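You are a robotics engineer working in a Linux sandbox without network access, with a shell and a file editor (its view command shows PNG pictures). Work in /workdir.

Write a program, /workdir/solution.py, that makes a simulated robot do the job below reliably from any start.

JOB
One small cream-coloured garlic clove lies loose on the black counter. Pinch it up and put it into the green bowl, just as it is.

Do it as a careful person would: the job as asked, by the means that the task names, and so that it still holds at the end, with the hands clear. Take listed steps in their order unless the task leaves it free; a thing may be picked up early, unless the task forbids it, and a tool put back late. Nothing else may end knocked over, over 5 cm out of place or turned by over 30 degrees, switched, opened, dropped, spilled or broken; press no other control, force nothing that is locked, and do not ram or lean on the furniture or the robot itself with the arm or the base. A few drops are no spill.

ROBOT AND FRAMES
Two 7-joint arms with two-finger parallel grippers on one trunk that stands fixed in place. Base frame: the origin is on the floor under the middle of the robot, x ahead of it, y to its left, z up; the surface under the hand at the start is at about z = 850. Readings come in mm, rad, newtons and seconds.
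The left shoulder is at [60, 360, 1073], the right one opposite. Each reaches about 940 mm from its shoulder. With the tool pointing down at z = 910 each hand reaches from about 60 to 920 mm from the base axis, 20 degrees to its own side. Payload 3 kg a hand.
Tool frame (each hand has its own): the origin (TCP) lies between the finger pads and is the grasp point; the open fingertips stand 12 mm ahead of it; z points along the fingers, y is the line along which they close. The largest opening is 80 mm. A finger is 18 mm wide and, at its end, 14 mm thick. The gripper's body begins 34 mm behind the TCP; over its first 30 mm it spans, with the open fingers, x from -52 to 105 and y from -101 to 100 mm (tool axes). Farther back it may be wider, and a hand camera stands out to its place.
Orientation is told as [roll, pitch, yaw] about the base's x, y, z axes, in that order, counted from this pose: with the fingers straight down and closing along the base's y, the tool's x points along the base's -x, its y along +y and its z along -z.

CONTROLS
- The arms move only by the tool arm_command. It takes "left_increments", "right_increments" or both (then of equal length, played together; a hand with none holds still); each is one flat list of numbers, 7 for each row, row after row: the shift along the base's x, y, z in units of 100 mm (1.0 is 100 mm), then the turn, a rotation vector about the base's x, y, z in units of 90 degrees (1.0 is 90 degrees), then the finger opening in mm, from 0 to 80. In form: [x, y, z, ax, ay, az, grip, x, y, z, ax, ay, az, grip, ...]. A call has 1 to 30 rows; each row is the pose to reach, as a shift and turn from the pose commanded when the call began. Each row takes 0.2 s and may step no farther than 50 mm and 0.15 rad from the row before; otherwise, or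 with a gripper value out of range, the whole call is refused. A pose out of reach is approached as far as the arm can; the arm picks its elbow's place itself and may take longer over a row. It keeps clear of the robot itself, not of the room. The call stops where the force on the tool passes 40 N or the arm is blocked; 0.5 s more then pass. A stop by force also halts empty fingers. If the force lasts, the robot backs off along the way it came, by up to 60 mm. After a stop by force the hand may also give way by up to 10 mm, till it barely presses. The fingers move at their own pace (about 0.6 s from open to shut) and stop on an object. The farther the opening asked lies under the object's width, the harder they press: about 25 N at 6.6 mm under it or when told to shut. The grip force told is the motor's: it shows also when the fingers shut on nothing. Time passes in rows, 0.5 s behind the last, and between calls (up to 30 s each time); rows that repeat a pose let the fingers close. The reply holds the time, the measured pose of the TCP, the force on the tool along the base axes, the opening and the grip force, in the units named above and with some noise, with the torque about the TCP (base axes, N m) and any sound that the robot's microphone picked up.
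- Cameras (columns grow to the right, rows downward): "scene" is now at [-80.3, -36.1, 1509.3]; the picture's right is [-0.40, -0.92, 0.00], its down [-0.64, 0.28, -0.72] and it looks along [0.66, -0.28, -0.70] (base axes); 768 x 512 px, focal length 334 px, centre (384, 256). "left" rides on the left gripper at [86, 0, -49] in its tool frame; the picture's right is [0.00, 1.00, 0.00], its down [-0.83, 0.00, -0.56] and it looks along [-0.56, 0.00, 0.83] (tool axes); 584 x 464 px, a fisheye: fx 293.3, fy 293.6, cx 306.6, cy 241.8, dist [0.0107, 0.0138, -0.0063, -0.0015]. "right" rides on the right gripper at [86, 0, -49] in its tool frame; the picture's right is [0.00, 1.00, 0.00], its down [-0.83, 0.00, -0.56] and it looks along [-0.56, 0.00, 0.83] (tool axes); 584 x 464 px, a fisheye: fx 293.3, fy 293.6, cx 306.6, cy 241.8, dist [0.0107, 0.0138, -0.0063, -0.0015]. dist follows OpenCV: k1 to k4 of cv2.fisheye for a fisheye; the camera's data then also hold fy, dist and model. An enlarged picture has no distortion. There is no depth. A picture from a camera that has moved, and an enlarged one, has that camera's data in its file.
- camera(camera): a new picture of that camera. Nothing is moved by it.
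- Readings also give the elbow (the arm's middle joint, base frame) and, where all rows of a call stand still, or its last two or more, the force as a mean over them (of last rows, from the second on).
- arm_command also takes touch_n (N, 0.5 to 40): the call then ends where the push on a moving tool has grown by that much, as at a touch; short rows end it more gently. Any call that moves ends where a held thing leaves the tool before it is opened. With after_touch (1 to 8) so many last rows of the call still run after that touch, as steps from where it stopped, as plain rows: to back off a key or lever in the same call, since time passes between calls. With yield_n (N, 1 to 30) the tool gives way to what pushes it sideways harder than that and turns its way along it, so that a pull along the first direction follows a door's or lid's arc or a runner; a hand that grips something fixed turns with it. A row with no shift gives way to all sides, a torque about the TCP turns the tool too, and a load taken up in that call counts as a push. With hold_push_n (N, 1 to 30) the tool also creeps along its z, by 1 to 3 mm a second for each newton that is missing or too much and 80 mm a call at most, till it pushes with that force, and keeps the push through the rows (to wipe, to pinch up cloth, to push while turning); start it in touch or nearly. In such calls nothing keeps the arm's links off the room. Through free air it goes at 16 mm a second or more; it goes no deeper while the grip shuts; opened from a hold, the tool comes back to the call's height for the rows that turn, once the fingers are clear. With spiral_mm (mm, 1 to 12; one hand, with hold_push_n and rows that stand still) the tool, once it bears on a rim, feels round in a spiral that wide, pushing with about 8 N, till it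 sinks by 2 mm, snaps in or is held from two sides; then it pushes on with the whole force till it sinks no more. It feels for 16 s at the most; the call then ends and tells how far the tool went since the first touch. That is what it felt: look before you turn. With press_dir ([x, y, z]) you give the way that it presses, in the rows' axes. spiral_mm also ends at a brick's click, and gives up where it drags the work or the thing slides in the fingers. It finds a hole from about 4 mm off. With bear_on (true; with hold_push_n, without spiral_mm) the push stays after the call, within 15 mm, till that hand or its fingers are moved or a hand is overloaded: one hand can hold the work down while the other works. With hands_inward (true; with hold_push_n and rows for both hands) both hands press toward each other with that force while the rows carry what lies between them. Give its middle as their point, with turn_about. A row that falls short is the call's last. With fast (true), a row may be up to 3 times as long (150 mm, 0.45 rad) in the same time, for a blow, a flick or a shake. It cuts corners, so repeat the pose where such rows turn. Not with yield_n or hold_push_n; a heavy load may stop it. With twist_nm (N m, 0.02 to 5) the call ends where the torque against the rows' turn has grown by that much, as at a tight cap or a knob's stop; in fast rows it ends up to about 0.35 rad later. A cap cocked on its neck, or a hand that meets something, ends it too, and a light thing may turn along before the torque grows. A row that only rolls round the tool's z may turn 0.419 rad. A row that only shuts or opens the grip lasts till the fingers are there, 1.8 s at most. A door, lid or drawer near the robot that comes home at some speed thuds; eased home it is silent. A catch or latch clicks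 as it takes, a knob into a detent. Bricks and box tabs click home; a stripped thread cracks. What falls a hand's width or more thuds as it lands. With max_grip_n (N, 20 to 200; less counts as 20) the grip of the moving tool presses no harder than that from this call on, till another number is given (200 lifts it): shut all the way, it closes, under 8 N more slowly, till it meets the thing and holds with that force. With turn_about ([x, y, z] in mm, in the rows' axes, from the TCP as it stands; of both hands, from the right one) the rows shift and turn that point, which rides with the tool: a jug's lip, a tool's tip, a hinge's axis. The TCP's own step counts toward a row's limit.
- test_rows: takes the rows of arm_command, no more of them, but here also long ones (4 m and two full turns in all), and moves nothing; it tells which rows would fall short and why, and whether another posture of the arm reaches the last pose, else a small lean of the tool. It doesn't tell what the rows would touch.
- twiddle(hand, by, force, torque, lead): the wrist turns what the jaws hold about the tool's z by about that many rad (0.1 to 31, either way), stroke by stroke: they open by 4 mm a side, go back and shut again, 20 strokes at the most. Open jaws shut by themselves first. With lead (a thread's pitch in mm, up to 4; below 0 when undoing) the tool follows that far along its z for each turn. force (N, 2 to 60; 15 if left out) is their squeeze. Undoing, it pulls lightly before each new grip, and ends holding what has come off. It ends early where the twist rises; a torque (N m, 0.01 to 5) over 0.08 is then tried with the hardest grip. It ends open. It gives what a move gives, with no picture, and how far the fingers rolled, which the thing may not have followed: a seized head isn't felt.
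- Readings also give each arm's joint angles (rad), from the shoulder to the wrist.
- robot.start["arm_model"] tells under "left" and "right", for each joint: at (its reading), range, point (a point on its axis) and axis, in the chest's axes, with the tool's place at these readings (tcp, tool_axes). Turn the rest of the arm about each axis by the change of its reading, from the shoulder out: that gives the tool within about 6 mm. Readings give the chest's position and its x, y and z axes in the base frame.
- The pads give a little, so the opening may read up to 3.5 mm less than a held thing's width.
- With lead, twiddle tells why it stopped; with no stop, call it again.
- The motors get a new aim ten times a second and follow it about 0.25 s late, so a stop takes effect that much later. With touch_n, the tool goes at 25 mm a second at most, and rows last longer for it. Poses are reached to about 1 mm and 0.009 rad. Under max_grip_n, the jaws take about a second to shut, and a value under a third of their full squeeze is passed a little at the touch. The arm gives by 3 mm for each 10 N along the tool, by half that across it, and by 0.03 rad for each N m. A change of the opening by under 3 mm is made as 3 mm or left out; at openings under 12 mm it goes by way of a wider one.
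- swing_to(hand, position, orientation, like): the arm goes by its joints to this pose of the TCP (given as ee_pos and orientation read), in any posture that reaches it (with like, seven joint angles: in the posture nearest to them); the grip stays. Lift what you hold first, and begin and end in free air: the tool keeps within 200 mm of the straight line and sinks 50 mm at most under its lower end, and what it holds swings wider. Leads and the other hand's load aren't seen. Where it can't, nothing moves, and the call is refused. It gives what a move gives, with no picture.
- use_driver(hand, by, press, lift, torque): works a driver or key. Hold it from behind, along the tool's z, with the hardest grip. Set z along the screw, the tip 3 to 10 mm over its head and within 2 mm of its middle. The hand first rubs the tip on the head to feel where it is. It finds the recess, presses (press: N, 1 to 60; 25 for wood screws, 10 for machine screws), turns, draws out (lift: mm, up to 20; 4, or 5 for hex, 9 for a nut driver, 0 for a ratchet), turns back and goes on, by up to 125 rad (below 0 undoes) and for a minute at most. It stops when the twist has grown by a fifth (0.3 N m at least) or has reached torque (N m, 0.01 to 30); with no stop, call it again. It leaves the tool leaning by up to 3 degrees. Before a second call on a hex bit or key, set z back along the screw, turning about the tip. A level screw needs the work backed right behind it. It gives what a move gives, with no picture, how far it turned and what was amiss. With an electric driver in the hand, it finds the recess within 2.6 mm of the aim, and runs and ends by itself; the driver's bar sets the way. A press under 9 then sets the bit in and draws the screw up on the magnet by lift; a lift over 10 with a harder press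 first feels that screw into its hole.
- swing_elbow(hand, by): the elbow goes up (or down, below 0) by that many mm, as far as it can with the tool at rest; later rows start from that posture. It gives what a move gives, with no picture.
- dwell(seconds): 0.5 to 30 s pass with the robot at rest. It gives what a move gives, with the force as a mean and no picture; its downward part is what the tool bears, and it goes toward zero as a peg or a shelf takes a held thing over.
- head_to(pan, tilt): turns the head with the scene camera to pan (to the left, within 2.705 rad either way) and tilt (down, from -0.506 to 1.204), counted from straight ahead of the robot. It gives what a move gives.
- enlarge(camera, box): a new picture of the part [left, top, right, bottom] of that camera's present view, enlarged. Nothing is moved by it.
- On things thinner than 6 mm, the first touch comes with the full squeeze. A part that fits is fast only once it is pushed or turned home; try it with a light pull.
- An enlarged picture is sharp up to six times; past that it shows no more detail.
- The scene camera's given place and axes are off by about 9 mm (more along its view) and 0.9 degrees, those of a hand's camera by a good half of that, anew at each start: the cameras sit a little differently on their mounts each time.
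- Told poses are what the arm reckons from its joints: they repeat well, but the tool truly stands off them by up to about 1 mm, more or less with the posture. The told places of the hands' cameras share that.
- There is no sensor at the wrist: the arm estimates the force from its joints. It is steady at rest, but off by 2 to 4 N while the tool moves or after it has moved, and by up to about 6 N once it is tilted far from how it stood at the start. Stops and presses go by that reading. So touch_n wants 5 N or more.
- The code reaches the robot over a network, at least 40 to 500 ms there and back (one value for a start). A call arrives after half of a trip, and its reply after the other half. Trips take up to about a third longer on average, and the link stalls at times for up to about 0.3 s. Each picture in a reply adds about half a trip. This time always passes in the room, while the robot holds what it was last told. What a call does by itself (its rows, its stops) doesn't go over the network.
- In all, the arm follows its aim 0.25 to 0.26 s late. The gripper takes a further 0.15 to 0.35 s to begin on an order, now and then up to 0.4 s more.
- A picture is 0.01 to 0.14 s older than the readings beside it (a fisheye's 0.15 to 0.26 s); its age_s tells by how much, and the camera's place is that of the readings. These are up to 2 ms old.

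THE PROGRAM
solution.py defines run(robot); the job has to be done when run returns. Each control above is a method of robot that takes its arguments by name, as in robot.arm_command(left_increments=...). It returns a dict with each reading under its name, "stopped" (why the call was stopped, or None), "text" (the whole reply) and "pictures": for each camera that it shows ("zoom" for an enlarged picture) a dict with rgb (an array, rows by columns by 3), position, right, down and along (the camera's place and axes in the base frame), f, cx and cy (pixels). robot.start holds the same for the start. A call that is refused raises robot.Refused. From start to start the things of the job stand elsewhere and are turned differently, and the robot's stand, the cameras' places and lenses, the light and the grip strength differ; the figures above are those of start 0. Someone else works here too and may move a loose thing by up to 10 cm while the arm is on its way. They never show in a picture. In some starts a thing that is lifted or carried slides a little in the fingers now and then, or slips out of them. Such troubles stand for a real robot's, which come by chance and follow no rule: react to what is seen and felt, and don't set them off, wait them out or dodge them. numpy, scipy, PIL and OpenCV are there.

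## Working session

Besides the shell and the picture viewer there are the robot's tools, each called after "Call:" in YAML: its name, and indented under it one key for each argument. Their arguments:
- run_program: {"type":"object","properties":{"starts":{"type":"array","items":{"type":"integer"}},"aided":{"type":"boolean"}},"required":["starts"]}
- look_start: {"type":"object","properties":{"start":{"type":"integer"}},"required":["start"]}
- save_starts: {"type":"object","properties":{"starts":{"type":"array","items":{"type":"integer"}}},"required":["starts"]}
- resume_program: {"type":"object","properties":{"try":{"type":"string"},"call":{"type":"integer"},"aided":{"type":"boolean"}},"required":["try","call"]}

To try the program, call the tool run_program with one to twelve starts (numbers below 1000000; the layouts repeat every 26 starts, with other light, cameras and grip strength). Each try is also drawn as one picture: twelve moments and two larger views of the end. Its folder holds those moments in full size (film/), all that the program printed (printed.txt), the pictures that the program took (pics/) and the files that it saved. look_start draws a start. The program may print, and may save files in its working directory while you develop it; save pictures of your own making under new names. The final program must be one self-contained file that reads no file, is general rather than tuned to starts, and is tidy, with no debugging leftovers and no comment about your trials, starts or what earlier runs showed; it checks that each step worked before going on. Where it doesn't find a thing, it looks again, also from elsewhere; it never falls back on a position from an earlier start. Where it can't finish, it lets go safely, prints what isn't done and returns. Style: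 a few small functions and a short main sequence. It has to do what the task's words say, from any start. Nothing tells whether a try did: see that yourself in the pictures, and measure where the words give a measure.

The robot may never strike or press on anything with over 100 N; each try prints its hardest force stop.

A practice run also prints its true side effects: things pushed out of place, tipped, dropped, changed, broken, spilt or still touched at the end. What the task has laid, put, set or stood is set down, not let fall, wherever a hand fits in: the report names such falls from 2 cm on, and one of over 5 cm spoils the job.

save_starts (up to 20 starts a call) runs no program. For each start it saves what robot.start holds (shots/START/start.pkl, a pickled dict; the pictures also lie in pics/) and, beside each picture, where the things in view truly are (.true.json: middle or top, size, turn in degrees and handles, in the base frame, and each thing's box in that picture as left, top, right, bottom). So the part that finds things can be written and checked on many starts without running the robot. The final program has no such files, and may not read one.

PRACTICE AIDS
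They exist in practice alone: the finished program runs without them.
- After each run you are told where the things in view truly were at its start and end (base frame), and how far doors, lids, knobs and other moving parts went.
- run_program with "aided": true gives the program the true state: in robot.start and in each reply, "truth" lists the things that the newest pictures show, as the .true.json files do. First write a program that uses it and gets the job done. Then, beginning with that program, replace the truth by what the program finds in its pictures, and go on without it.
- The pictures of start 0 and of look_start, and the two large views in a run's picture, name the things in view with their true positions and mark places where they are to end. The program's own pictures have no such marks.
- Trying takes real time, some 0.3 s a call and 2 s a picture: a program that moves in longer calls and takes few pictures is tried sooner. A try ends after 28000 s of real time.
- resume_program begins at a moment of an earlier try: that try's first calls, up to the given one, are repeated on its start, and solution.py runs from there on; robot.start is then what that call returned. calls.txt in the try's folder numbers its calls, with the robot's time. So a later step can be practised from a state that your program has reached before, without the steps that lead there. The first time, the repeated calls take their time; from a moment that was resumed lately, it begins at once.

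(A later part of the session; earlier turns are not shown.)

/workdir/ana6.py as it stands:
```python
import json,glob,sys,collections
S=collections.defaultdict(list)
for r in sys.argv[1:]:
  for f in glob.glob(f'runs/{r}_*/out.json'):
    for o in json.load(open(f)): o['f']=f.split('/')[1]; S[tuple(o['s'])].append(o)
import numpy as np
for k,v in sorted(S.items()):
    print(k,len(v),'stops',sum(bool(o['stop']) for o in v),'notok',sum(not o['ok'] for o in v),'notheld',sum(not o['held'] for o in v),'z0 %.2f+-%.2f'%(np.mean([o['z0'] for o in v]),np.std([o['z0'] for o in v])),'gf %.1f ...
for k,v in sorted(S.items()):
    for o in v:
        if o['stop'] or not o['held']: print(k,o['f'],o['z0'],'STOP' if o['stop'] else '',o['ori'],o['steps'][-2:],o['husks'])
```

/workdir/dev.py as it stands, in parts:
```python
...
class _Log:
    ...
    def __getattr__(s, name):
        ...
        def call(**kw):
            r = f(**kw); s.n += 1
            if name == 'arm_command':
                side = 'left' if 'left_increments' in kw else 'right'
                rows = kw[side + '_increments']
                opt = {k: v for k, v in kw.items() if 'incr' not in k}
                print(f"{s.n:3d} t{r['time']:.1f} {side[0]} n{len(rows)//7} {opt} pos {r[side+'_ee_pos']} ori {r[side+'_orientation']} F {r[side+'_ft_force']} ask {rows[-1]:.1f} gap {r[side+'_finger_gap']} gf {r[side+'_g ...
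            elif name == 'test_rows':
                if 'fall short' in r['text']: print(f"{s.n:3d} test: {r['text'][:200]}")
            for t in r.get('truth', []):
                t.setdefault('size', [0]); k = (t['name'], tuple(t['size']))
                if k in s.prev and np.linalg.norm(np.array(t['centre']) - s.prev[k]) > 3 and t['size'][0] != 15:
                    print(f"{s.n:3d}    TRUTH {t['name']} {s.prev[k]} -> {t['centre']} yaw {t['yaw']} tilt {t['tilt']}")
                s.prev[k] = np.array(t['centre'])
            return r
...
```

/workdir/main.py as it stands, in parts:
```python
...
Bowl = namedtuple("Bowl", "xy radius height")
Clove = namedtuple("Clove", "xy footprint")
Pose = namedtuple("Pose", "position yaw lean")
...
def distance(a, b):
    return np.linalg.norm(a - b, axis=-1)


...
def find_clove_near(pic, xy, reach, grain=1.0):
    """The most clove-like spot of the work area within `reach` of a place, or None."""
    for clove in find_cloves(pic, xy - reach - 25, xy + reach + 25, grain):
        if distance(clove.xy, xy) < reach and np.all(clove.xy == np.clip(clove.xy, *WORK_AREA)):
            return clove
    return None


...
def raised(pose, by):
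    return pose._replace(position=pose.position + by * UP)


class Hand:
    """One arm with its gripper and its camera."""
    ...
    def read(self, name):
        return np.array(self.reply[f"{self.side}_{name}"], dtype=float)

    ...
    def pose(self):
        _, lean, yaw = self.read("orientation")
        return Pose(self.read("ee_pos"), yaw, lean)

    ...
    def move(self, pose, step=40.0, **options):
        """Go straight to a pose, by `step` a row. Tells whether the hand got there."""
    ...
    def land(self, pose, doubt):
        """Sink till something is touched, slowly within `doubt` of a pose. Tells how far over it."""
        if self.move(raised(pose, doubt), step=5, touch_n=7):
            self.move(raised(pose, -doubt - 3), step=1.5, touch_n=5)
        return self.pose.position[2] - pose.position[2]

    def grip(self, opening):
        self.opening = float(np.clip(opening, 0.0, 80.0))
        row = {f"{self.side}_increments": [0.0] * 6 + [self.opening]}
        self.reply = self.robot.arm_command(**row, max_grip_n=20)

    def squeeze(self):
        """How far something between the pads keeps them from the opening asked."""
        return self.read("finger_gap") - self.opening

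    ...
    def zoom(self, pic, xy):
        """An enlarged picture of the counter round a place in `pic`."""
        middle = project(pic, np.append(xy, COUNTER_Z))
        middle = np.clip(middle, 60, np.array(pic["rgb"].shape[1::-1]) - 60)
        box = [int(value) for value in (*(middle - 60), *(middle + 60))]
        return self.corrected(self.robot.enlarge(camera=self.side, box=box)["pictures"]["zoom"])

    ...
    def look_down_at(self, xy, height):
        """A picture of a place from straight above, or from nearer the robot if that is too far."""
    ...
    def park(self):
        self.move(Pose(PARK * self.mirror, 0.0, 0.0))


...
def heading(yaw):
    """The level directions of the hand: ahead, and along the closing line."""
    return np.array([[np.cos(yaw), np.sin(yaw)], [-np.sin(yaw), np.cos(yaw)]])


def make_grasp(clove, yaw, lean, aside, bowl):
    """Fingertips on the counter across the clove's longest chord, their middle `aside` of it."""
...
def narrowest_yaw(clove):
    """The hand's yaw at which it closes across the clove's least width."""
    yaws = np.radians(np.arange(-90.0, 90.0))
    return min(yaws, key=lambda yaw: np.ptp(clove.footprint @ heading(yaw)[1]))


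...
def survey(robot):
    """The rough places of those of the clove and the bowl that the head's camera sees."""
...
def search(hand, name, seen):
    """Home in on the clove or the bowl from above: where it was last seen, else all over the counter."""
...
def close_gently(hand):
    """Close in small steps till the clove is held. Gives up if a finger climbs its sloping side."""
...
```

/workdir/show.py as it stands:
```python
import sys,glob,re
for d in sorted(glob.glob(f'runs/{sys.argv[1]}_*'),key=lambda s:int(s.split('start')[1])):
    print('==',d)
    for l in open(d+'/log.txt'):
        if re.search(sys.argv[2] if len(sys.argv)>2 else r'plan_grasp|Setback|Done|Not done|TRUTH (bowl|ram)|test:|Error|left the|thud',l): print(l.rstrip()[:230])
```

Call:
run_program:
  starts: [0,2,3,5,6,7,8,9,10,11,12,32]
  aided: true

```text
start 0: the program ran to its end; ended at 412 s after 287 calls; force stops 0; side effects: clove husk a came off; picture: runs/013_start0/film.png
truly, at the start (base frame, mm): bowl middle [548.0, -236.0, 884.0], turned 47.0 degrees; garlic husk middle [467.0, 28.0, 856.0], turned -90.0 degrees; garlic husk middle [467.0, 27.0, 853.0], turned -90.0 degrees; ramekin middle [687.0, 230.0, 873.0], turned -90.0 degrees
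truly, at the end (base frame, mm): garlic clove middle [456.0, 23.0, 855.0], turned -56.0 degrees; bowl middle [548.0, -236.0, 884.0], turned 47.0 degrees; garlic husk middle [455.0, 24.0, 856.0], turned -56.0 degrees; garlic husk middle [458.0, 23.0, 853.0], turned -43.0 degrees; ramekin middle [687.0, 230.0, 873.0], turned -90.0 degrees
SPLIT {'s': [35, 0, 0, 0], 'dz': np.float64(0.6), 'z0': np.float64(862.6), 'ok': True, 'held': True, 'stop': None, 'steps': [[18.4, 18.5, 0.1, np.float64(0.0), [-0.7, 0.4, 0.2]], [15.4, 15.7, 0.8, np.float64(0.2), [-0.4, 0.1, 1.1]], [12.4, 15.4, 6.4, np.float64(0.3), [-0.6, 0.4, 0.8]]], 'ori': [0.002, 0.0, 0.557], 'husks': [([455.0, 24.0, 856.0], -56.0, 90), ([458.0, 23.0, 853.0], -43.0, 90)]}
24 pinches 0 stops 1 not held

start 2: the program ran to its end; ended at 123 s after 82 calls; force stops 0; side effects: none; picture: runs/013_start2/film.png
truly, at the start (base frame, mm): bowl middle [493.0, -291.0, 884.0], turned -74.0 degrees; garlic husk middle [417.0, 78.0, 856.0], turned -90.0 degrees; garlic husk middle [417.0, 77.0, 853.0], turned -90.0 degrees; ramekin middle [557.0, 280.0, 873.0], turned -90.0 degrees
truly, at the end (base frame, mm): bowl middle [493.0, -291.0, 884.0], turned -74.0 degrees; garlic husk middle [424.0, 80.0, 856.0], turned -52.0 degrees; garlic husk middle [424.0, 80.0, 853.0], turned -52.0 degrees; ramekin middle [557.0, 280.0, 873.0], turned -90.0 degrees
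clove turned {'name': 'garlic husk', 'centre': [424.0, 80.0, 856.0], 'size': [13.0, 13.0, 27.0], 'yaw': -52.0, 'tilt': 90, 'foot_top_z': [848.0, 864.0]}
6 pinches 0 stops 0 not held

start 3: the program ran to its end; ended at 56 s after 37 calls; force stops 0; side effects: none; picture: runs/013_start3/film.png
truly, at the start (base frame, mm): bowl middle [686.0, 137.0, 884.0], turned 23.0 degrees; garlic husk middle [467.0, 78.0, 856.0], turned -90.0 degrees; garlic husk middle [467.0, 77.0, 853.0], turned -90.0 degrees; ramekin middle [530.0, 312.0, 873.0], turned -90.0 degrees
truly, at the end (base frame, mm): bowl middle [686.0, 137.0, 884.0], turned 23.0 degrees; garlic husk middle [469.0, 82.0, 856.0], turned -52.0 degrees; garlic husk middle [469.0, 82.0, 853.0], turned -52.0 degrees; ramekin middle [530.0, 312.0, 873.0], turned -90.0 degrees
clove turned {'name': 'garlic husk', 'centre': [469.0, 82.0, 856.0], 'size': [13.0, 13.0, 27.0], 'yaw': -52.0, 'tilt': 90, 'foot_top_z': [848.0, 864.0]}
2 pinches 0 stops 0 not held

start 5: the program ran to its end; ended at 176 s after 121 calls; force stops 0; side effects: none; picture: runs/013_start5/film.png
truly, at the start (base frame, mm): bowl middle [696.0, -166.0, 884.0], turned 133.0 degrees; ramekin middle [644.0, 280.0, 873.0], turned -90.0 degrees
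truly, at the end (base frame, mm): bowl middle [696.0, -166.0, 884.0], turned 133.0 degrees; garlic husk middle [420.0, 82.0, 856.0], turned -49.0 degrees; garlic husk middle [420.0, 82.0, 853.0], turned -49.0 degrees; ramekin middle [644.0, 280.0, 873.0], turned -90.0 degrees
clove turned {'name': 'garlic husk', 'centre': [420.0, 82.0, 856.0], 'size': [13.0, 13.0, 27.0], 'yaw': -49.0, 'tilt': 90, 'foot_top_z': [848.0, 864.0]}
9 pinches 0 stops 0 not held

start 6: the program ran to its end; ended at 31 s after 24 calls; force stops 0; side effects: none; picture: runs/013_start6/film.png
truly, at the start (base frame, mm): bowl middle [771.0, -110.0, 884.0], turned 85.0 degrees; ramekin middle [596.0, 330.0, 873.0], turned -90.0 degrees; garlic husk middle [417.0, 128.0, 856.0], turned -90.0 degrees; garlic husk middle [417.0, 127.0, 853.0], turned -90.0 degrees
truly, at the end (base frame, mm): bowl middle [771.0, -110.0, 884.0], turned 85.0 degrees; garlic husk middle [415.0, 129.0, 856.0], turned -54.0 degrees; garlic husk middle [415.0, 128.0, 853.0], turned -54.0 degrees; ramekin middle [596.0, 330.0, 873.0], turned -90.0 degrees
clove turned {'name': 'garlic husk', 'centre': [415.0, 129.0, 856.0], 'size': [13.0, 13.0, 27.0], 'yaw': -54.0, 'tilt': 90, 'foot_top_z': [848.0, 864.0]}
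1 pinches 0 stops 0 not held

start 7: the program ran to its end; ended at 48 s after 36 calls; force stops 0; side effects: none; picture: runs/013_start7/film.png
truly, at the start (base frame, mm): bowl middle [656.0, 116.0, 884.0], turned -150.0 degrees; ramekin middle [426.0, 330.0, 873.0], turned -90.0 degrees; garlic husk middle [417.0, 128.0, 856.0], turned -90.0 degrees; garlic husk middle [417.0, 127.0, 853.0], turned -90.0 degrees
truly, at the end (base frame, mm): bowl middle [656.0, 116.0, 884.0], turned -150.0 degrees; garlic husk middle [415.0, 129.0, 856.0], turned -52.0 degrees; garlic husk middle [416.0, 128.0, 853.0], turned -52.0 degrees; ramekin middle [426.0, 330.0, 873.0], turned -90.0 degrees
clove turned {'name': 'garlic husk', 'centre': [415.0, 129.0, 856.0], 'size': [13.0, 13.0, 27.0], 'yaw': -52.0, 'tilt': 90, 'foot_top_z': [848.0, 864.0]}
2 pinches 0 stops 0 not held

start 8: the program ran to its end; ended at 43 s after 25 calls; force stops 0; side effects: none; picture: runs/013_start8/film.png
truly, at the start (base frame, mm): bowl middle [741.0, -126.0, 884.0], turned -41.0 degrees; garlic husk middle [417.0, 128.0, 856.0], turned -90.0 degrees; garlic husk middle [417.0, 127.0, 853.0], turned -90.0 degrees; ramekin middle [679.0, 330.0, 873.0], turned -90.0 degrees
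truly, at the end (base frame, mm): bowl middle [741.0, -126.0, 884.0], turned -41.0 degrees; garlic husk middle [419.0, 130.0, 856.0], turned -53.0 degrees; garlic husk middle [419.0, 130.0, 853.0], turned -53.0 degrees; ramekin middle [679.0, 330.0, 873.0], turned -90.0 degrees
clove turned {'name': 'garlic husk', 'centre': [419.0, 130.0, 856.0], 'size': [13.0, 13.0, 27.0], 'yaw': -53.0, 'tilt': 90, 'foot_top_z': [848.0, 864.0]}
1 pinches 0 stops 0 not held

start 9: the program ran to its end; ended at 30 s after 24 calls; force stops 0; side effects: none; picture: runs/013_start9/film.png
truly, at the start (base frame, mm): bowl middle [607.0, -165.0, 884.0], turned -13.0 degrees; garlic husk middle [417.0, 28.0, 856.0], turned -90.0 degrees; garlic husk middle [417.0, 27.0, 853.0], turned -90.0 degrees; ramekin middle [480.0, 381.0, 873.0], turned -90.0 degrees
truly, at the end (base frame, mm): bowl middle [607.0, -165.0, 884.0], turned -13.0 degrees; garlic husk middle [419.0, 31.0, 856.0], turned -40.0 degrees; garlic husk middle [420.0, 30.0, 853.0], turned -40.0 degrees; ramekin middle [480.0, 381.0, 873.0], turned -90.0 degrees
clove turned {'name': 'garlic husk', 'centre': [419.0, 31.0, 856.0], 'size': [13.0, 13.0, 27.0], 'yaw': -40.0, 'tilt': 90, 'foot_top_z': [848.0, 864.0]}
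1 pinches 0 stops 0 not held

start 10: the program ran to its end; ended at 36 s after 24 calls; force stops 0; side effects: none; picture: runs/013_start10/film.png
truly, at the start (base frame, mm): bowl middle [600.0, -73.0, 884.0], turned 146.0 degrees; ramekin middle [563.0, 280.0, 873.0], turned -90.0 degrees; garlic husk middle [417.0, 78.0, 856.0], turned -90.0 degrees; garlic husk middle [417.0, 77.0, 853.0], turned -90.0 degrees
truly, at the end (base frame, mm): bowl middle [600.0, -73.0, 884.0], turned 146.0 degrees; garlic husk middle [420.0, 82.0, 856.0], turned -53.0 degrees; garlic husk middle [421.0, 82.0, 853.0], turned -53.0 degrees; ramekin middle [563.0, 280.0, 873.0], turned -90.0 degrees
clove turned {'name': 'garlic husk', 'centre': [420.0, 82.0, 856.0], 'size': [13.0, 13.0, 27.0], 'yaw': -53.0, 'tilt': 90, 'foot_top_z': [848.0, 864.0]}
1 pinches 0 stops 0 not held

start 11: the program ran to its end; ended at 213 s after 160 calls; force stops 1, the hardest at 40 N; side effects: none; picture: runs/013_start11/film.png
truly, at the start (base frame, mm): bowl middle [402.0, -204.0, 884.0], turned 37.0 degrees; ramekin middle [480.0, 249.0, 873.0], turned -90.0 degrees; garlic husk middle [417.0, 78.0, 856.0], turned -90.0 degrees; garlic husk middle [417.0, 77.0, 853.0], turned -90.0 degrees
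truly, at the end (base frame, mm): bowl middle [402.0, -204.0, 884.0], turned 37.0 degrees; garlic husk middle [420.0, 89.0, 856.0], turned -15.0 degrees; garlic husk middle [421.0, 89.0, 853.0], turned -15.0 degrees; ramekin middle [480.0, 249.0, 873.0], turned -90.0 degrees
clove turned {'name': 'garlic husk', 'centre': [420.0, 89.0, 856.0], 'size': [13.0, 13.0, 27.0], 'yaw': -15.0, 'tilt': 90, 'foot_top_z': [848.0, 864.0]}
13 pinches 1 stops 2 not held

start 12: the program ran to its end; ended at 136 s after 94 calls; force stops 0; side effects: none; picture: runs/013_start12/film.png
truly, at the start (base frame, mm): bowl middle [744.0, -224.0, 884.0], turned 167.0 degrees; garlic husk middle [417.0, 28.0, 856.0], turned -90.0 degrees; garlic husk middle [417.0, 27.0, 853.0], turned -90.0 degrees; ramekin middle [546.0, 230.0, 873.0], turned -90.0 degrees
truly, at the end (base frame, mm): bowl middle [744.0, -224.0, 884.0], turned 167.0 degrees; garlic husk middle [565.0, 176.0, 855.0], turned -39.0 degrees; garlic husk middle [566.0, 175.0, 852.0], turned -39.0 degrees; ramekin middle [546.0, 230.0, 873.0], turned -90.0 degrees
clove turned {'name': 'garlic husk', 'centre': [566.0, 175.0, 852.0], 'size': [13.0, 13.0, 27.0], 'yaw': -39.0, 'tilt': 90, 'foot_top_z': [843.0, 861.0]}
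7 pinches 0 stops 1 not held

start 32: the program ran to its end; ended at 160 s after 91 calls; force stops 0; side effects: none; picture: runs/013_start32/film.png
truly, at the start (base frame, mm): bowl middle [771.0, -110.0, 884.0], turned 85.0 degrees; ramekin middle [596.0, 330.0, 873.0], turned -90.0 degrees; garlic husk middle [417.0, 128.0, 856.0], turned -90.0 degrees; garlic husk middle [417.0, 127.0, 853.0], turned -90.0 degrees
truly, at the end (base frame, mm): bowl middle [771.0, -110.0, 884.0], turned 85.0 degrees; garlic husk middle [409.0, 127.0, 856.0], turned -45.0 degrees; garlic husk middle [410.0, 127.0, 853.0], turned -45.0 degrees; ramekin middle [596.0, 330.0, 873.0], turned -90.0 degrees
clove turned {'name': 'garlic husk', 'centre': [409.0, 127.0, 856.0], 'size': [13.0, 13.0, 27.0], 'yaw': -45.0, 'tilt': 90, 'foot_top_z': [848.0, 864.0]}
7 pinches 0 stops 1 not held
```

```bash
cd /workdir; python3 ana6.py 013
```

```text
(-35, 0, 0, 0) 7 stops 0 notok 0 notheld 0 z0 862.53+-0.17 gf 16.9 gap 20.3
(-35, 0.5, 0, 0) 10 stops 0 notok 0 notheld 0 z0 862.62+-0.20 gf 12.9 gap 20.2
(0, 0, 0, 0) 6 stops 0 notok 0 notheld 0 z0 862.60+-0.22 gf 14.6 gap 15.4
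(0, 0.5, 0, 0) 9 stops 0 notok 1 notheld 1 z0 862.56+-0.22 gf 16.3 gap 15.5
(35, 0, 0, 0) 12 stops 1 notok 1 notheld 2 z0 862.52+-0.30 gf 13.9 gap 19.1
(35, 0.5, 0, 0) 8 stops 0 notok 2 notheld 2 z0 862.60+-0.39 gf 10.8 gap 15.2
(90, 0, 0, 0) 8 stops 0 notok 0 notheld 0 z0 862.44+-0.20 gf 17.3 gap 27.3
(90, 0.5, 0, 0) 14 stops 0 notok 0 notheld 0 z0 862.52+-0.34 gf 16.3 gap 27.3
(0, 0.5, 0, 0) 013_start0 862.6  [0.003, 0.0, 0.054] [[16.8, 16.5, 0.1, 0.0, [0.0, 0.1, -1.0]], [13.8, 15.1, 4.9, 1.5, [-0.2, 0.2, 1.4]]] [[[466.0, 27.0, 856.0], -85.0, 90], [[466.0, 27.0, 853.0], -85.0, 90]]
(35, 0, 0, 0) 013_start32 862.0  [-0.009, -0.003, 0.579] [[20.4, 22.1, 3.1, 0.5, [0.5, 0.0, 2.0]], [17.4, 21.6, 10.7, 0.5, [0.2, -0.7, 3.9]]] [[[409.0, 127.0, 856.0], -45.0, 90], [[410.0, 127.0, 853.0], -45.0, 90]]
(35, 0, 0, 0) 013_start11 862.4 STOP [-0.003, -0.002, 0.628] [[26.9, 26.2, 0.2, 0.1, [-1.0, -1.2, -0.2]], [23.9, 23.1, 0.1, 0.1, [-1.6, -1.0, 0.5]]] [[[404.0, 68.0, 856.0], -82.0, 90], [[404.0, 68.0, 853.0], -82.0, 90]]
(35, 0.5, 0, 0) 013_start12 862.6  [0.004, -0.001, 0.643] [[9.8, 10.5, 0.1, 0.1, [1.4, 0.1, 1.3]], [6.8, 8.8, 0.0, 0.1, [1.4, 0.1, 1.3]]] [[[566.0, 175.0, 852.0], -39.0, 90], [[565.0, 176.0, 855.0], -39.0, 90]]
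(35, 0.5, 0, 0) 013_start11 862.7  [0.0, 0.002, 0.754] [[9.0, 8.3, 0.1, 0.4, [-0.8, 0.2, -0.3]], [6.0, 6.6, 0.1, 0.4, [-0.9, 0.0, -0.1]]] [[[420.0, 89.0, 856.0], -15.0, 90], [[421.0, 89.0, 853.0], -15.0, 90]]
```

```bash
cd /workdir; python3 - <<'EOF'
import json,pickle,numpy as np
for o in json.load(open('runs/013_start0/out.json')):
    print(o['s'],o['z0'],o['held'],[s[:4] for s in o['steps'][-2:]],o['husks'])
K=pickle.load(open('runs/012_start2/keep.pkl','rb'))
fp=[k for k in K if k[0]=='plan_grasp'][0][1][0]['footprint']
fp=fp-fp.mean(0)
for d in range(-90,91,5):
    y=np.radians(d); a=fp@[np.cos(y),np.sin(y)]; c=fp@[-np.sin(y),np.cos(y)]
    lo=a[c<c.min()+0.5]; hi=a[c>c.max()-0.5]
    print(d,'W %.1f'%np.ptp(c),'lo %.1f..%.1f hi %.1f..%.1f'%(lo.min(),lo.max(),hi.min(),hi.max()))
EOF
grep -l "came off" -r runs/*/printed.txt | head; python3 - <<'EOF'
import cv2,glob,subprocess
print(sorted(glob.glob('/workdir/runs/013_start0/film/*')))
EOF
```

```text
[90, 0.5, 0, 0] 862.3 True [[24.7, 27.4, 7.9, 0.0], [21.7, 27.4, 19.6, 0.0]] [[[467.0, 28.0, 856.0], -90.0, 90], [[467.0, 27.0, 853.0], -90.0, 90]]
[-35, 0, 0, 0] 862.5 True [[17.7, 20.4, 7.0, 0.0], [14.7, 20.2, 19.6, 0.0]] [[[466.0, 28.0, 856.0], -90.0, 90], [[466.0, 27.0, 853.0], -90.0, 90]]
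[90, 0, 0, 0] 862.5 True [[24.7, 27.2, 10.1, 0.1], [21.7, 27.2, 19.9, 0.1]] [[[466.0, 27.0, 856.0], -89.0, 90], [[466.0, 26.0, 853.0], -89.0, 90]]
[0, 0.5, 0, 0] 862.6 None [[16.8, 16.5, 0.1, 0.0], [13.8, 15.1, 4.9, 1.5]] [[[466.0, 27.0, 856.0], -85.0, 90], [[466.0, 27.0, 853.0], -85.0, 90]]
[35, 0, 0, 0] 862.3 True [[19.2, 21.6, 7.6, 0.0], [16.2, 21.6, 20.0, 0.0]] [[[466.0, 27.0, 856.0], -80.0, 90], [[466.0, 26.0, 853.0], -80.0, 90]]
[0, 0, 0, 0] 862.5 True [[15.3, 15.7, 0.3, 0.1], [12.3, 15.7, 11.9, 0.1]] [[[465.0, 28.0, 856.0], -89.0, 90], [[465.0, 27.0, 853.0], -89.0, 90]]
[-35, 0.5, 0, 0] 862.8 True [[20.0, 20.4, 1.7, 0.2], [17.0, 20.2, 7.1, 0.2]] [[[465.0, 28.0, 856.0], -90.0, 90], [[465.0, 27.0, 853.0], -90.0, 90]]
[90, 0, 0, 0] 862.5 True [[24.6, 27.2, 10.3, 0.1], [21.6, 27.2, 19.7, 0.1]] [[[465.0, 28.0, 856.0], -90.0, 90], [[465.0, 27.0, 853.0], -90.0, 90]]
[0, 0, 0, 0] 862.5 True [[13.7, 15.4, 4.8, 0.3], [10.7, 15.4, 15.8, 0.3]] [[[465.0, 27.0, 856.0], -89.0, 90], [[465.0, 27.0, 853.0], -89.0, 90]]
[-35, 0.5, 0, 0] 862.4 True [[20.3, 20.7, 0.3, 0.0], [17.3, 20.2, 6.7, 0.0]] [[[464.0, 27.0, 856.0], -91.0, 90], [[464.0, 26.0, 853.0], -91.0, 90]]
[-35, 0.5, 0, 0] 862.5 True [[18.0, 20.4, 7.8, 0.0], [15.0, 20.2, 19.5, 0.0]] [[[464.0, 27.0, 856.0], -91.0, 90], [[464.0, 26.0, 853.0], -91.0, 90]]
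[0, 0.5, 0, 0] 862.5 True [[13.0, 15.7, 7.7, 0.0], [10.0, 15.4, 24.8, 0.0]] [[[464.0, 27.0, 856.0], -90.0, 90], [[464.0, 26.0, 853.0], -90.0, 90]]
[90, 0.5, 0, 0] 862.7 True [[27.1, 27.4, 0.1, 0.0], [24.1, 27.2, 10.2, 0.1]] [[[464.0, 26.0, 856.0], -91.0, 90], [[464.0, 25.0, 853.0], -91.0, 90]]
[35, 0.5, 0, 0] 862.5 True [[21.5, 22.4, 2.6, 0.0], [18.5, 22.4, 15.6, 0.0]] [[[465.0, 26.0, 856.0], -82.0, 90], [[465.0, 25.0, 853.0], -82.0, 90]]
[-35, 0, 0, 0] 862.5 True [[17.9, 20.4, 5.8, 0.3], [14.9, 20.2, 19.7, 0.3]] [[[465.0, 26.0, 856.0], -91.0, 90], [[465.0, 25.0, 853.0], -91.0, 90]]
[-35, 0.5, 0, 0] 862.4 True [[20.1, 20.2, 2.2, 0.5], [17.1, 20.2, 7.0, 0.5]] [[[465.0, 26.0, 856.0], -90.0, 90], [[465.0, 25.0, 853.0], -90.0, 90]]
[90, 0.5, 0, 0] 862.9 True [[26.2, 27.2, 2.8, 0.0], [23.2, 27.2, 14.8, 0.0]] [[[465.0, 27.0, 856.0], -90.0, 90], [[465.0, 26.0, 853.0], -90.0, 90]]
[0, 0.5, 0, 0] 862.5 True [[13.4, 15.4, 6.1, 0.2], [10.4, 15.4, 12.6, 0.5]] [[[465.0, 27.0, 856.0], -87.0, 90], [[465.0, 26.0, 853.0], -87.0, 90]]
[0, 0.5, 0, 0] 862.6 True [[13.0, 15.4, 7.8, 0.0], [10.0, 15.7, 25.0, 0.0]] [[[464.0, 27.0, 856.0], -88.0, 90], [[464.0, 26.0, 853.0], -88.0, 90]]
[-35, 0, 0, 0] 862.6 True [[18.5, 20.4, 4.5, 0.0], [15.5, 20.4, 14.6, 0.0]] [[[464.0, 27.0, 856.0], -90.0, 90], [[464.0, 26.0, 853.0], -90.0, 90]]
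[-35, 0, 0, 0] 862.6 True [[19.5, 20.4, 3.0, 0.2], [16.5, 20.2, 15.4, 0.2]] [[[464.0, 27.0, 856.0], -91.0, 90], [[464.0, 26.0, 853.0], -91.0, 90]]
[90, 0.5, 0, 0] 862.4 True [[24.4, 27.2, 9.5, 0.2], [21.4, 27.2, 20.1, 0.2]] [[[464.0, 27.0, 856.0], -90.0, 90], [[464.0, 26.0, 853.0], -90.0, 90]]
[0, 0, 0, 0] 862.5 True [[15.5, 15.7, 0.9, 0.1], [12.5, 15.4, 9.7, 0.2]] [[[463.0, 27.0, 856.0], -91.0, 90], [[463.0, 26.0, 853.0], -89.0, 90]]
[35, 0, 0, 0] 862.6 True [[15.4, 15.7, 0.8, 0.2], [12.4, 15.4, 6.4, 0.3]] [[[455.0, 24.0, 856.0], -56.0, 90], [[458.0, 23.0, 853.0], -43.0, 90]]
-90 W 27.0 lo -6.0..-4.0 hi -6.0..0.0
-85 W 26.8 lo -7.3..-4.7 hi -5.5..0.5
-80 W 26.6 lo -8.5..-5.9 hi -4.4..0.1
-75 W 26.2 lo -9.7..-6.8 hi -3.3..-1.0
-70 W 25.6 lo -10.5..-7.0 hi -2.2..-0.4
-65 W 24.9 lo -11.3..-7.7 hi -1.2..0.5
-60 W 24.0 lo -12.0..-7.1 hi -0.1..1.4
-55 W 22.9 lo -12.7..-5.3 hi 1.0..2.5
-50 W 21.9 lo -13.1..0.1 hi 2.0..3.6
-45 W 21.2 lo -8.3..0.9 hi 3.0..4.5
-40 W 20.7 lo -6.0..1.3 hi 3.9..5.5
-35 W 20.1 lo -4.8..1.9 hi 4.9..6.4
-30 W 19.5 lo -4.4..2.0 hi 5.9..7.3
-25 W 18.8 lo -3.5..3.1 hi 6.6..8.2
-20 W 18.0 lo -3.6..3.9 hi 7.2..9.0
-15 W 17.3 lo -3.4..5.4 hi 7.5..9.8
-10 W 16.6 lo -2.2..5.2 hi 7.3..10.6
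-5 W 16.0 lo -0.5..5.7 hi 6.2..11.2
0 W 15.2 lo 0.8..5.0 hi -11.7..11.5
5 W 16.3 lo 0.3..5.0 hi -14.4..-5.9
10 W 17.8 lo 0.7..5.6 hi -13.8..-9.5
15 W 19.2 lo -0.1..5.6 hi -13.0..-11.2
20 W 20.5 lo -0.2..5.1 hi -12.2..-10.9
25 W 21.8 lo -0.3..4.6 hi -11.3..-10.1
30 W 22.9 lo -0.1..4.5 hi -10.2..-9.3
35 W 23.9 lo -0.2..3.9 hi -9.1..-8.2
40 W 24.8 lo -0.4..4.3 hi -8.0..-7.1
45 W 25.5 lo -1.1..4.2 hi -6.7..-6.0
50 W 26.1 lo -1.4..4.4 hi -5.6..-4.7
55 W 26.6 lo -1.5..4.8 hi -4.3..-3.4
60 W 27.0 lo -1.7..4.1 hi -3.0..-2.1
65 W 27.2 lo -1.6..5.0 hi -1.8..-0.7
70 W 27.4 lo -1.4..4.7 hi -0.7..0.7
75 W 27.4 lo -1.5..5.5 hi 0.4..2.0
80 W 27.4 lo -1.4..4.8 hi 1.8..3.4
85 W 27.2 lo -1.0..5.7 hi 2.7..4.7
90 W 27.0 lo -0.0..6.0 hi 4.0..6.0
['/workdir/runs/013_start0/film/00_0s.png', '/workdir/runs/013_start0/film/01_16s.png', '/workdir/runs/013_start0/film/02_41s.png', '/workdir/runs/013_start0/film/03_65s.png', '/workdir/runs/013_start0/film/04_87s.png', '/workdir/runs/013_start0/film/05_110s.png', '/workdir/runs/013_start0/film/06_139s.png', '/workdir/runs/013_start0/film/07_174s.png', '/workdir/runs/013_start0/film/08_216s.png', '/workdir/runs/013_start0/film/09_268s.png', '/workdir/runs/013_start0/film/10_333s.png', '/workdir/runs/013_start0/film/11_412s.png']
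```

```bash
cd /workdir; cat > exp7.py <<'EOF'


import json, random
def husks(hand):
    g = [t for t in hand.reply.get('truth', []) if 'garlic' in t['name']]
    return sorted(g, key=lambda t: (t['name'] != 'garlic husk', t['size'][0]))
def hs(H): return [(h['centre'], h['yaw'], h['tilt']) for h in husks(H)]
def run(robot):
    hands = [Hand(robot, 'left'), Hand(robot, 'right')]
    for h in hands: h.park()
    seen = survey(robot); H = hands[1]
    mode, F = PLAN[round(robot.start['left_ee_pos'][0])]
    print(mode, F)
    c, pic = search(H, 'clove', seen)
    c = find_clove_near(H.zoom(pic, c.xy), c.xy, 10, grain=0.25)
    bowl = Bowl(np.array([0, 0.]), 76, 68)
    if mode == 'press':
        H.opening = 0
        p = Pose(np.r_[c.xy + [2, -4], 872], 0, 0)
        H.move(raised(p, 20)); H.grip(0); H.land(p, 4)
        for f in F:
            H.reply = robot.arm_command(right_increments=[0.] * 7 * 8, hold_push_n=f)
            print(f, H.pose.position, H.read('ft_force'), hs(H), {k: v for k, v in H.reply.items() if not k.startswith(('left', 'right', 'chest', 'head', 'text', 'truth', 'pict', 'time'))})
        print(H.reply['text'][-300:])
        H.move(raised(H.pose, 30)); H.grip(80)
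    else:
        g = make_grasp(c, narrowest_yaw(c) + np.radians(mode), 0, 0, bowl)
        H.opening = g.opening; H.move(g.above); H.land(g.down, 4); print(close_gently(H), H.read('gripper_force'))
        H.move(raised(H.pose, 15), step=5)
        for k in range(5):
            H.opening = max(0, H.opening - 3) if k < 4 else 0
            H.reply = robot.arm_command(right_increments=([0.] * 6 + [H.opening]) * 8, max_grip_n=200)
            print(H.opening, H.read('finger_gap'), H.read('gripper_force'), hs(H), H.reply['stopped'])
        H.move(raised(H.pose, F - 15), step=10)
        H.grip(45); print(H.reply['text'][-200:]); H.move(raised(H.pose, 30)); H.grip(80)
    H.look_down_at(c.xy, 200); H.move(raised(H.pose, 1)); print(hs(H))
EOF
(cat main.py exp7.py; echo "PLAN={556:('press',[5,10]),554:('press',[5,10,15,20]),651:('press',[5,10,15,20,25,30]),534:(0,15),531:(90,90),492:(-35,90)}") > solution.py
```

```text
(no output)
```

Call:
run_program:
  starts: [0,2,5,6,8,10]
  aided: true

```text
start 0: the program ran to its end; ended at 27 s after 20 calls; force stops 0; side effects: none; picture: runs/014_start0/film.png
truly, at the start (base frame, mm): bowl middle [548.0, -236.0, 884.0], turned 47.0 degrees; garlic husk middle [467.0, 28.0, 856.0], turned -90.0 degrees; garlic husk middle [467.0, 27.0, 853.0], turned -90.0 degrees; ramekin middle [687.0, 230.0, 873.0], turned -90.0 degrees
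truly, at the end (base frame, mm): bowl middle [548.0, -236.0, 884.0], turned 47.0 degrees; garlic husk middle [467.0, 28.0, 856.0], turned -90.0 degrees; garlic husk middle [467.0, 27.0, 853.0], turned -90.0 degrees; ramekin middle [687.0, 230.0, 873.0], turned -90.0 degrees
press [5, 10]
5 [471.5  26.3 873.7] [-3.1 -1.   5. ] [([467.0, 28.0, 856.0], -89.0, 90), ([467.0, 27.0, 853.0], -90.0, 90)] {'stopped': None}
10 [471.8  26.7 873.5] [-2.6 -0.8 10.2] [([467.0, 28.0, 856.0], -89.0, 90), ([467.0, 27.0, 853.0], -90.0, 90)] {'stopped': None}
t angles: [0.524, 0.353, 0.229, 2.171, -0.131, 0.625, 0.845]
right_elbow: [210.2, -252.1, 1342.0]
right joints allow a turn about the tool's z of: [1.92, -5.061]
chest position: [-0.1, -0.1, 1073.0]
chest axes: [[1.0, 0.0, 0.0002], [0.0, 1.0, 0.0], [-0.0002, 0.0, 1.0]]
head pan, tilt: [0.002, 0.852]
[([467.0, 28.0, 856.0], -90.0, 90), ([467.0, 27.0, 853.0], -90.0, 90)]

start 2: the program ran to its end; ended at 32 s after 22 calls; force stops 0; side effects: none; picture: runs/014_start2/film.png
truly, at the start (base frame, mm): bowl middle [493.0, -291.0, 884.0], turned -74.0 degrees; garlic husk middle [417.0, 78.0, 856.0], turned -90.0 degrees; garlic husk middle [417.0, 77.0, 853.0], turned -90.0 degrees; ramekin middle [557.0, 280.0, 873.0], turned -90.0 degrees
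truly, at the end (base frame, mm): bowl middle [493.0, -291.0, 884.0], turned -74.0 degrees; garlic husk middle [417.0, 79.0, 856.0], turned -90.0 degrees; garlic husk middle [417.0, 78.0, 853.0], turned -90.0 degrees; ramekin middle [557.0, 280.0, 873.0], turned -90.0 degrees
press [5, 10, 15, 20]
5 [420.7  75.2 873.5] [ 0.5 -1.5  5.5] [([417.0, 78.0, 856.0], -90.0, 90), ([417.0, 77.0, 853.0], -90.0, 90)] {'stopped': None}
10 [420.8  75.4 873.5] [-0.5 -2.4  9.8] [([417.0, 79.0, 856.0], -89.0, 90), ([417.0, 78.0, 853.0], -90.0, 90)] {'stopped': None}
15 [420.8  75.6 873.6] [-1.9 -4.5 14.7] [([417.0, 79.0, 856.0], -89.0, 90), ([417.0, 78.0, 853.0], -90.0, 90)] {'stopped': None}
20 [420.8  75.7 873.5] [-1.4 -6.4 20.7] [([417.0, 79.0, 856.0], -89.0, 90), ([417.0, 78.0, 853.0], -90.0, 90)] {'stopped': None}
les: [0.557, 0.365, 0.321, 2.164, -0.197, 0.635, 1.019]
right_elbow: [203.9, -240.0, 1339.9]
right joints allow a turn about the tool's z of: [1.92, -5.236]
chest position: [-0.5, -0.2, 1073.0]
chest axes: [[1.0, 0.0, 0.0003], [0.0, 1.0, 0.0002], [-0.0003, -0.0002, 1.0]]
head pan, tilt: [0.0, 0.848]
[([417.0, 79.0, 856.0], -90.0, 90), ([417.0, 78.0, 853.0], -90.0, 90)]

start 5: the program ran to its end; ended at 37 s after 24 calls; force stops 0; side effects: none; picture: runs/014_start5/film.png
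truly, at the start (base frame, mm): bowl middle [696.0, -166.0, 884.0], turned 133.0 degrees; ramekin middle [644.0, 280.0, 873.0], turned -90.0 degrees
truly, at the end (base frame, mm): bowl middle [696.0, -166.0, 884.0], turned 133.0 degrees; garlic husk middle [417.0, 78.0, 856.0], turned -90.0 degrees; garlic husk middle [417.0, 78.0, 853.0], turned -90.0 degrees; ramekin middle [644.0, 280.0, 873.0], turned -90.0 degrees
press [5, 10, 15, 20, 25, 30]
5 [420.5  75.9 874.1] [-0.2 -0.9  5.7] [([417.0, 78.0, 856.0], -89.0, 90), ([417.0, 77.0, 853.0], -90.0, 90)] {'stopped': None}
10 [420.6  75.9 874.1] [-1.3 -0.6  9.8] [([417.0, 78.0, 856.0], -89.0, 90), ([417.0, 77.0, 853.0], -90.0, 90)] {'stopped': None}
15 [420.9  76.  874.1] [-2.5 -2.2 14.1] [([417.0, 78.0, 856.0], -89.0, 90), ([417.0, 77.0, 853.0], -90.0, 90)] {'stopped': None}
20 [421.   76.1 874.1] [-4.5 -4.4 21.3] [([417.0, 78.0, 856.0], -89.0, 90), ([417.0, 77.0, 853.0], -90.0, 90)] {'stopped': None}
25 [421.1  76.2 874.1] [-5.  -5.5 24.8] [([418.0, 79.0, 856.0], -89.0, 90), ([417.0, 77.0, 853.0], -90.0, 90)] {'stopped': None}
30 [421.1  76.3 874. ] [-4.2 -6.9 29. ] [([418.0, 79.0, 856.0], -89.0, 90), ([417.0, 78.0, 853.0], -90.0, 90)] {'stopped': None, 'heard': 'pop'}
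0.6, 0.36, 0.276, 2.166, -0.166, 0.625, 0.99]
right_elbow: [200.0, -237.0, 1341.0]
right joints allow a turn about the tool's z of: [1.92, -5.236]
chest position: [-0.5, 0.0, 1072.9]
chest axes: [[1.0, 0.0, 0.0005], [0.0, 1.0, 0.0002], [-0.0005, -0.0002, 1.0]]
head pan, tilt: [0.0, 0.852]
heard: pop
[([417.0, 78.0, 856.0], -90.0, 90), ([417.0, 78.0, 853.0], -90.0, 90)]

start 6: the program ran to its end; ended at 45 s after 30 calls; force stops 0; side effects: none; picture: runs/014_start6/film.png
truly, at the start (base frame, mm): bowl middle [771.0, -110.0, 884.0], turned 85.0 degrees; ramekin middle [596.0, 330.0, 873.0], turned -90.0 degrees; garlic husk middle [417.0, 128.0, 856.0], turned -90.0 degrees; garlic husk middle [417.0, 127.0, 853.0], turned -90.0 degrees
truly, at the end (base frame, mm): bowl middle [771.0, -110.0, 884.0], turned 85.0 degrees; garlic husk middle [417.0, 129.0, 856.0], turned -85.0 degrees; garlic husk middle [418.0, 128.0, 853.0], turned -85.0 degrees; ramekin middle [596.0, 330.0, 873.0], turned -90.0 degrees
0 15
True 20.4
8.25 15.4 42.6 [([417.0, 129.0, 871.0], -90.0, 91), ([417.0, 128.0, 868.0], -88.0, 90)] None
5.25 15.4 42.1 [([417.0, 129.0, 871.0], -90.0, 91), ([417.0, 128.0, 868.0], -88.0, 90)] None
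2.25 15.4 41.8 [([417.0, 129.0, 871.0], -90.0, 91), ([417.0, 128.0, 868.0], -88.0, 90)] None
0 15.4 42.3 [([417.0, 129.0, 871.0], -90.0, 91), ([417.0, 128.0, 868.0], -89.0, 90)] None
0 15.4 41.3 [([417.0, 129.0, 871.0], -90.0, 91), ([417.0, 128.0, 868.0], -89.0, 90)] None
2.9]
right joints allow a turn about the tool's z of: [1.745, -5.236]
chest position: [-0.1, 0.1, 1073.0]
chest axes: [[1.0, 0.0, 0.0], [0.0, 1.0, 0.0], [0.0, 0.0, 1.0]]
head pan, tilt: [0.002, 0.852]
[([417.0, 129.0, 856.0], -85.0, 90), ([418.0, 128.0, 853.0], -85.0, 90)]

start 8: the program ran to its end; ended at 57 s after 30 calls; force stops 0; side effects: none; picture: runs/014_start8/film.png
truly, at the start (base frame, mm): bowl middle [741.0, -126.0, 884.0], turned -41.0 degrees; garlic husk middle [417.0, 128.0, 856.0], turned -90.0 degrees; garlic husk middle [417.0, 127.0, 853.0], turned -90.0 degrees; ramekin middle [679.0, 330.0, 873.0], turned -90.0 degrees
truly, at the end (base frame, mm): bowl middle [741.0, -126.0, 884.0], turned -41.0 degrees; garlic husk middle [417.0, 128.0, 856.0], turned -90.0 degrees; garlic husk middle [417.0, 127.0, 853.0], turned -90.0 degrees; ramekin middle [679.0, 330.0, 873.0], turned -90.0 degrees
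90 90
True 16.7
19.75 27.2 27.9 [([417.0, 128.0, 871.0], -90.0, 90), ([417.0, 127.0, 868.0], -90.0, 90)] None
16.75 27.2 28.0 [([417.0, 128.0, 871.0], -90.0, 90), ([417.0, 127.0, 868.0], -90.0, 90)] None
13.75 27.2 27.8 [([417.0, 128.0, 871.0], -90.0, 90), ([417.0, 127.0, 868.0], -90.0, 90)] None
10.75 27.2 27.8 [([417.0, 128.0, 871.0], -90.0, 90), ([417.0, 127.0, 868.0], -90.0, 90)] None
0 27.2 27.9 [([417.0, 128.0, 871.0], -90.0, 90), ([417.0, 127.0, 868.0], -90.0, 90)] None
43.1]
right joints allow a turn about the tool's z of: [2.618, -3.665]
chest position: [-0.0, 0.0, 1072.9]
chest axes: [[1.0, 0.0, 0.0], [0.0, 1.0, 0.0], [0.0, 0.0, 1.0]]
head pan, tilt: [0.002, 0.85]
[([417.0, 128.0, 856.0], -90.0, 90), ([417.0, 127.0, 853.0], -90.0, 90)]

start 10: the program ran to its end; ended at 48 s after 30 calls; force stops 0; side effects: none; picture: runs/014_start10/film.png
truly, at the start (base frame, mm): bowl middle [600.0, -73.0, 884.0], turned 146.0 degrees; ramekin middle [563.0, 280.0, 873.0], turned -90.0 degrees; garlic husk middle [417.0, 78.0, 856.0], turned -90.0 degrees; garlic husk middle [417.0, 77.0, 853.0], turned -90.0 degrees
truly, at the end (base frame, mm): bowl middle [600.0, -73.0, 884.0], turned 146.0 degrees; garlic husk middle [449.0, 114.0, 856.0], turned -131.0 degrees; garlic husk middle [448.0, 114.0, 853.0], turned -131.0 degrees; ramekin middle [563.0, 280.0, 873.0], turned -90.0 degrees
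-35 90
True 16.6
13.010806276698986 20.1 32.8 [([416.0, 78.0, 870.0], -92.0, 90), ([416.0, 77.0, 867.0], -91.0, 90)] None
10.010806276698986 20.1 32.6 [([416.0, 78.0, 870.0], -92.0, 90), ([416.0, 77.0, 867.0], -91.0, 90)] None
7.010806276698986 20.1 32.2 [([416.0, 78.0, 870.0], -92.0, 90), ([416.0, 77.0, 867.0], -91.0, 90)] None
4.010806276698986 20.1 33.2 [([416.0, 78.0, 870.0], -92.0, 90), ([416.0, 77.0, 867.0], -91.0, 90)] None
0 20.1 32.5 [([416.0, 78.0, 870.0], -92.0, 90), ([416.0, 77.0, 867.0], -91.0, 90)] None
365.1]
right joints allow a turn about the tool's z of: [0.524, -5.76]
chest position: [-0.1, -0.1, 1073.1]
chest axes: [[1.0, 0.0, 0.0], [0.0, 1.0, 0.0], [0.0, 0.0, 1.0]]
head pan, tilt: [0.0, 0.848]
[([449.0, 114.0, 856.0], -131.0, 90), ([448.0, 114.0, 853.0], -131.0, 90)]
```

```bash
cd /workdir; sed -i "s/r.get('sound','')/r.get('heard','')/; s/|thud/|pop|thud/" dev.py show.py; cat > exp8.py <<'EOF'


import json, random
def husks(hand):
    g = [t for t in hand.reply.get('truth', []) if 'garlic' in t['name']]
    return sorted(g, key=lambda t: (t['name'] != 'garlic husk', t['size'][0]))
def run(robot):
    hands = [Hand(robot, 'left'), Hand(robot, 'right')]
    for h in hands: h.park()
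    seen = survey(robot); H = hands[1]
    rnd = random.Random(int(robot.start['left_ee_pos'][0] * 10) + SEED)
    c, pic = search(H, 'clove', seen)
    c = find_clove_near(H.zoom(pic, c.xy), c.xy, 10, grain=0.25)
    H.move(raised(H.pose, 1))
    t = husks(H)[0]; home = np.array(t['centre'][:2])
    local = (c.footprint - t['centre'][:2]) @ heading(np.radians(t['yaw'] + 90)).T
    bowl = Bowl(np.array([0, 0.]), 76, 68)
    out = []; first = True
    for dyaw, lift, lean, along in trials(rnd, round(robot.start['left_ee_pos'][0])):
        t = husks(H)[0]; y0 = np.radians((t['yaw'] + 90 + 180) % 360 - 180)
        if abs(t['tilt'] - 90) > 5 or t['centre'][2] != 856 or distance(home, t['centre'][:2]) > 60: print('clove lost', t['centre']); break
        fp = local @ heading(y0) + t['centre'][:2]
        yaw = y0 + np.radians(dyaw + rnd.uniform(-1, 1))
        yaw = (yaw + 1.35) % np.pi - 1.35
        g = make_grasp(Clove(fp.mean(0), fp), yaw, np.radians(lean), 0, bowl)
        down = g.down._replace(position=g.down.position + np.r_[heading(y0)[1] * along, 0])
        H.opening = g.opening - 3 + rnd.uniform(-.5, .5)
        H.move(raised(down, 16))
        if first: H.grip(H.opening); first = False
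        dz = H.land(down, 3); zt = H.pose.position[2]
        if lift: H.move(raised(H.pose, lift))
        z0 = H.pose.position[2]; steps = []; heard = []
        ok = False
        while H.opening > 8:
            H.grip(H.opening - 3); heard += [H.reply['heard']] if 'heard' in H.reply else []
            steps.append([round(H.opening, 1), float(H.read('finger_gap')), float(H.read('gripper_force')), round(H.pose.position[2] - z0, 1), H.read('ft_force').tolist()])
            if H.reply['stopped'] or H.pose.position[2] > z0 + 0.9: break
            if H.squeeze() > 2.8: ok = True; break
        stop = H.reply['stopped']; ori = H.read('orientation').tolist()
        y1 = np.radians((husks(H)[0]['yaw'] + 90 + 180) % 360 - 180)
        if ok and abs(y1) > 0.15 and abs(yaw - y1) < 1.85:
            p = H.pose; H.move(raised(p, 4)); H.move(raised(p, 2)._replace(yaw=p.yaw - y1))
        H.grip(H.read('finger_gap') + 7); H.move(raised(H.pose, 16))
        hs = husks(H)
        out.append(dict(s=[dyaw, lift, lean, along], dz=round(dz, 1), z0=z0, up=round(z0 - zt, 1), ok=ok, W=round(np.ptp(fp @ heading(yaw)[1]), 1), turn=round(np.degrees(y1 - y0)), heard=heard, stop=stop and stop[:90], steps=steps[-3:], ori=ori, husks=[(h['centre'], h['yaw'], h['tilt']) for h in hs]))
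        if heard: print('HEARD', heard, out[-1]['s']); break
    json.dump(out, open('out.json', 'w'))
    print(len(out), 'pinches', sum(bool(o['stop']) for o in out), 'stops', sum(not o['ok'] for o in out), 'not ok')
    H.move(raised(H.pose, 300))
EOF
cat > ana8.py <<'EOF'
import json,glob,sys,collections
import numpy as np
S=collections.defaultdict(list)
for r in sys.argv[1:]:
  for f in glob.glob(f'runs/{r}_*/out.json'):
    for o in json.load(open(f)): o['f']=f.split('/')[1]; S[(o['s'][0],o['s'][2],o['s'][3])].append(o)
def tag(o): return ('P' if o['heard'] else '')+('S' if o['stop'] else '')+('' if o['ok'] else 'x')+('t' if abs(o['turn'])>8 else '')
for k,v in sorted(S.items()):
    v.sort(key=lambda o:o['up'])
    if all(o['s'][1]==0 for o in v): print(k,len(v),dict(collections.Counter(tag(o) for o in v)),'rise max',max(s[3] for o in v for s in o['steps']),'mean %.2f'%np.mean([o['steps'][-1][3] for o in v]),'gf %.1f'%np.mean([o['steps'][-1][2] for o in v]))
    else: print(k,' '.join(f"{o['up']}{tag(o)}" for o in v))
EOF
(cat main.py exp8.py; cat <<'EOF'
SEED=0
def trials(rnd,key):
    d={556:[90,-40],554:[90,0],651:[-40,-75],534:[75,-20],531:[0,-55],492:[-75,75]}[key]
    return [(x,l,0,0) for l in (1,1.3,1.6,1.9,2.2,2.5,2.9,3.3,3.8) for x in d]
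EOF
) > solution.py
```

```text
(no output)
```

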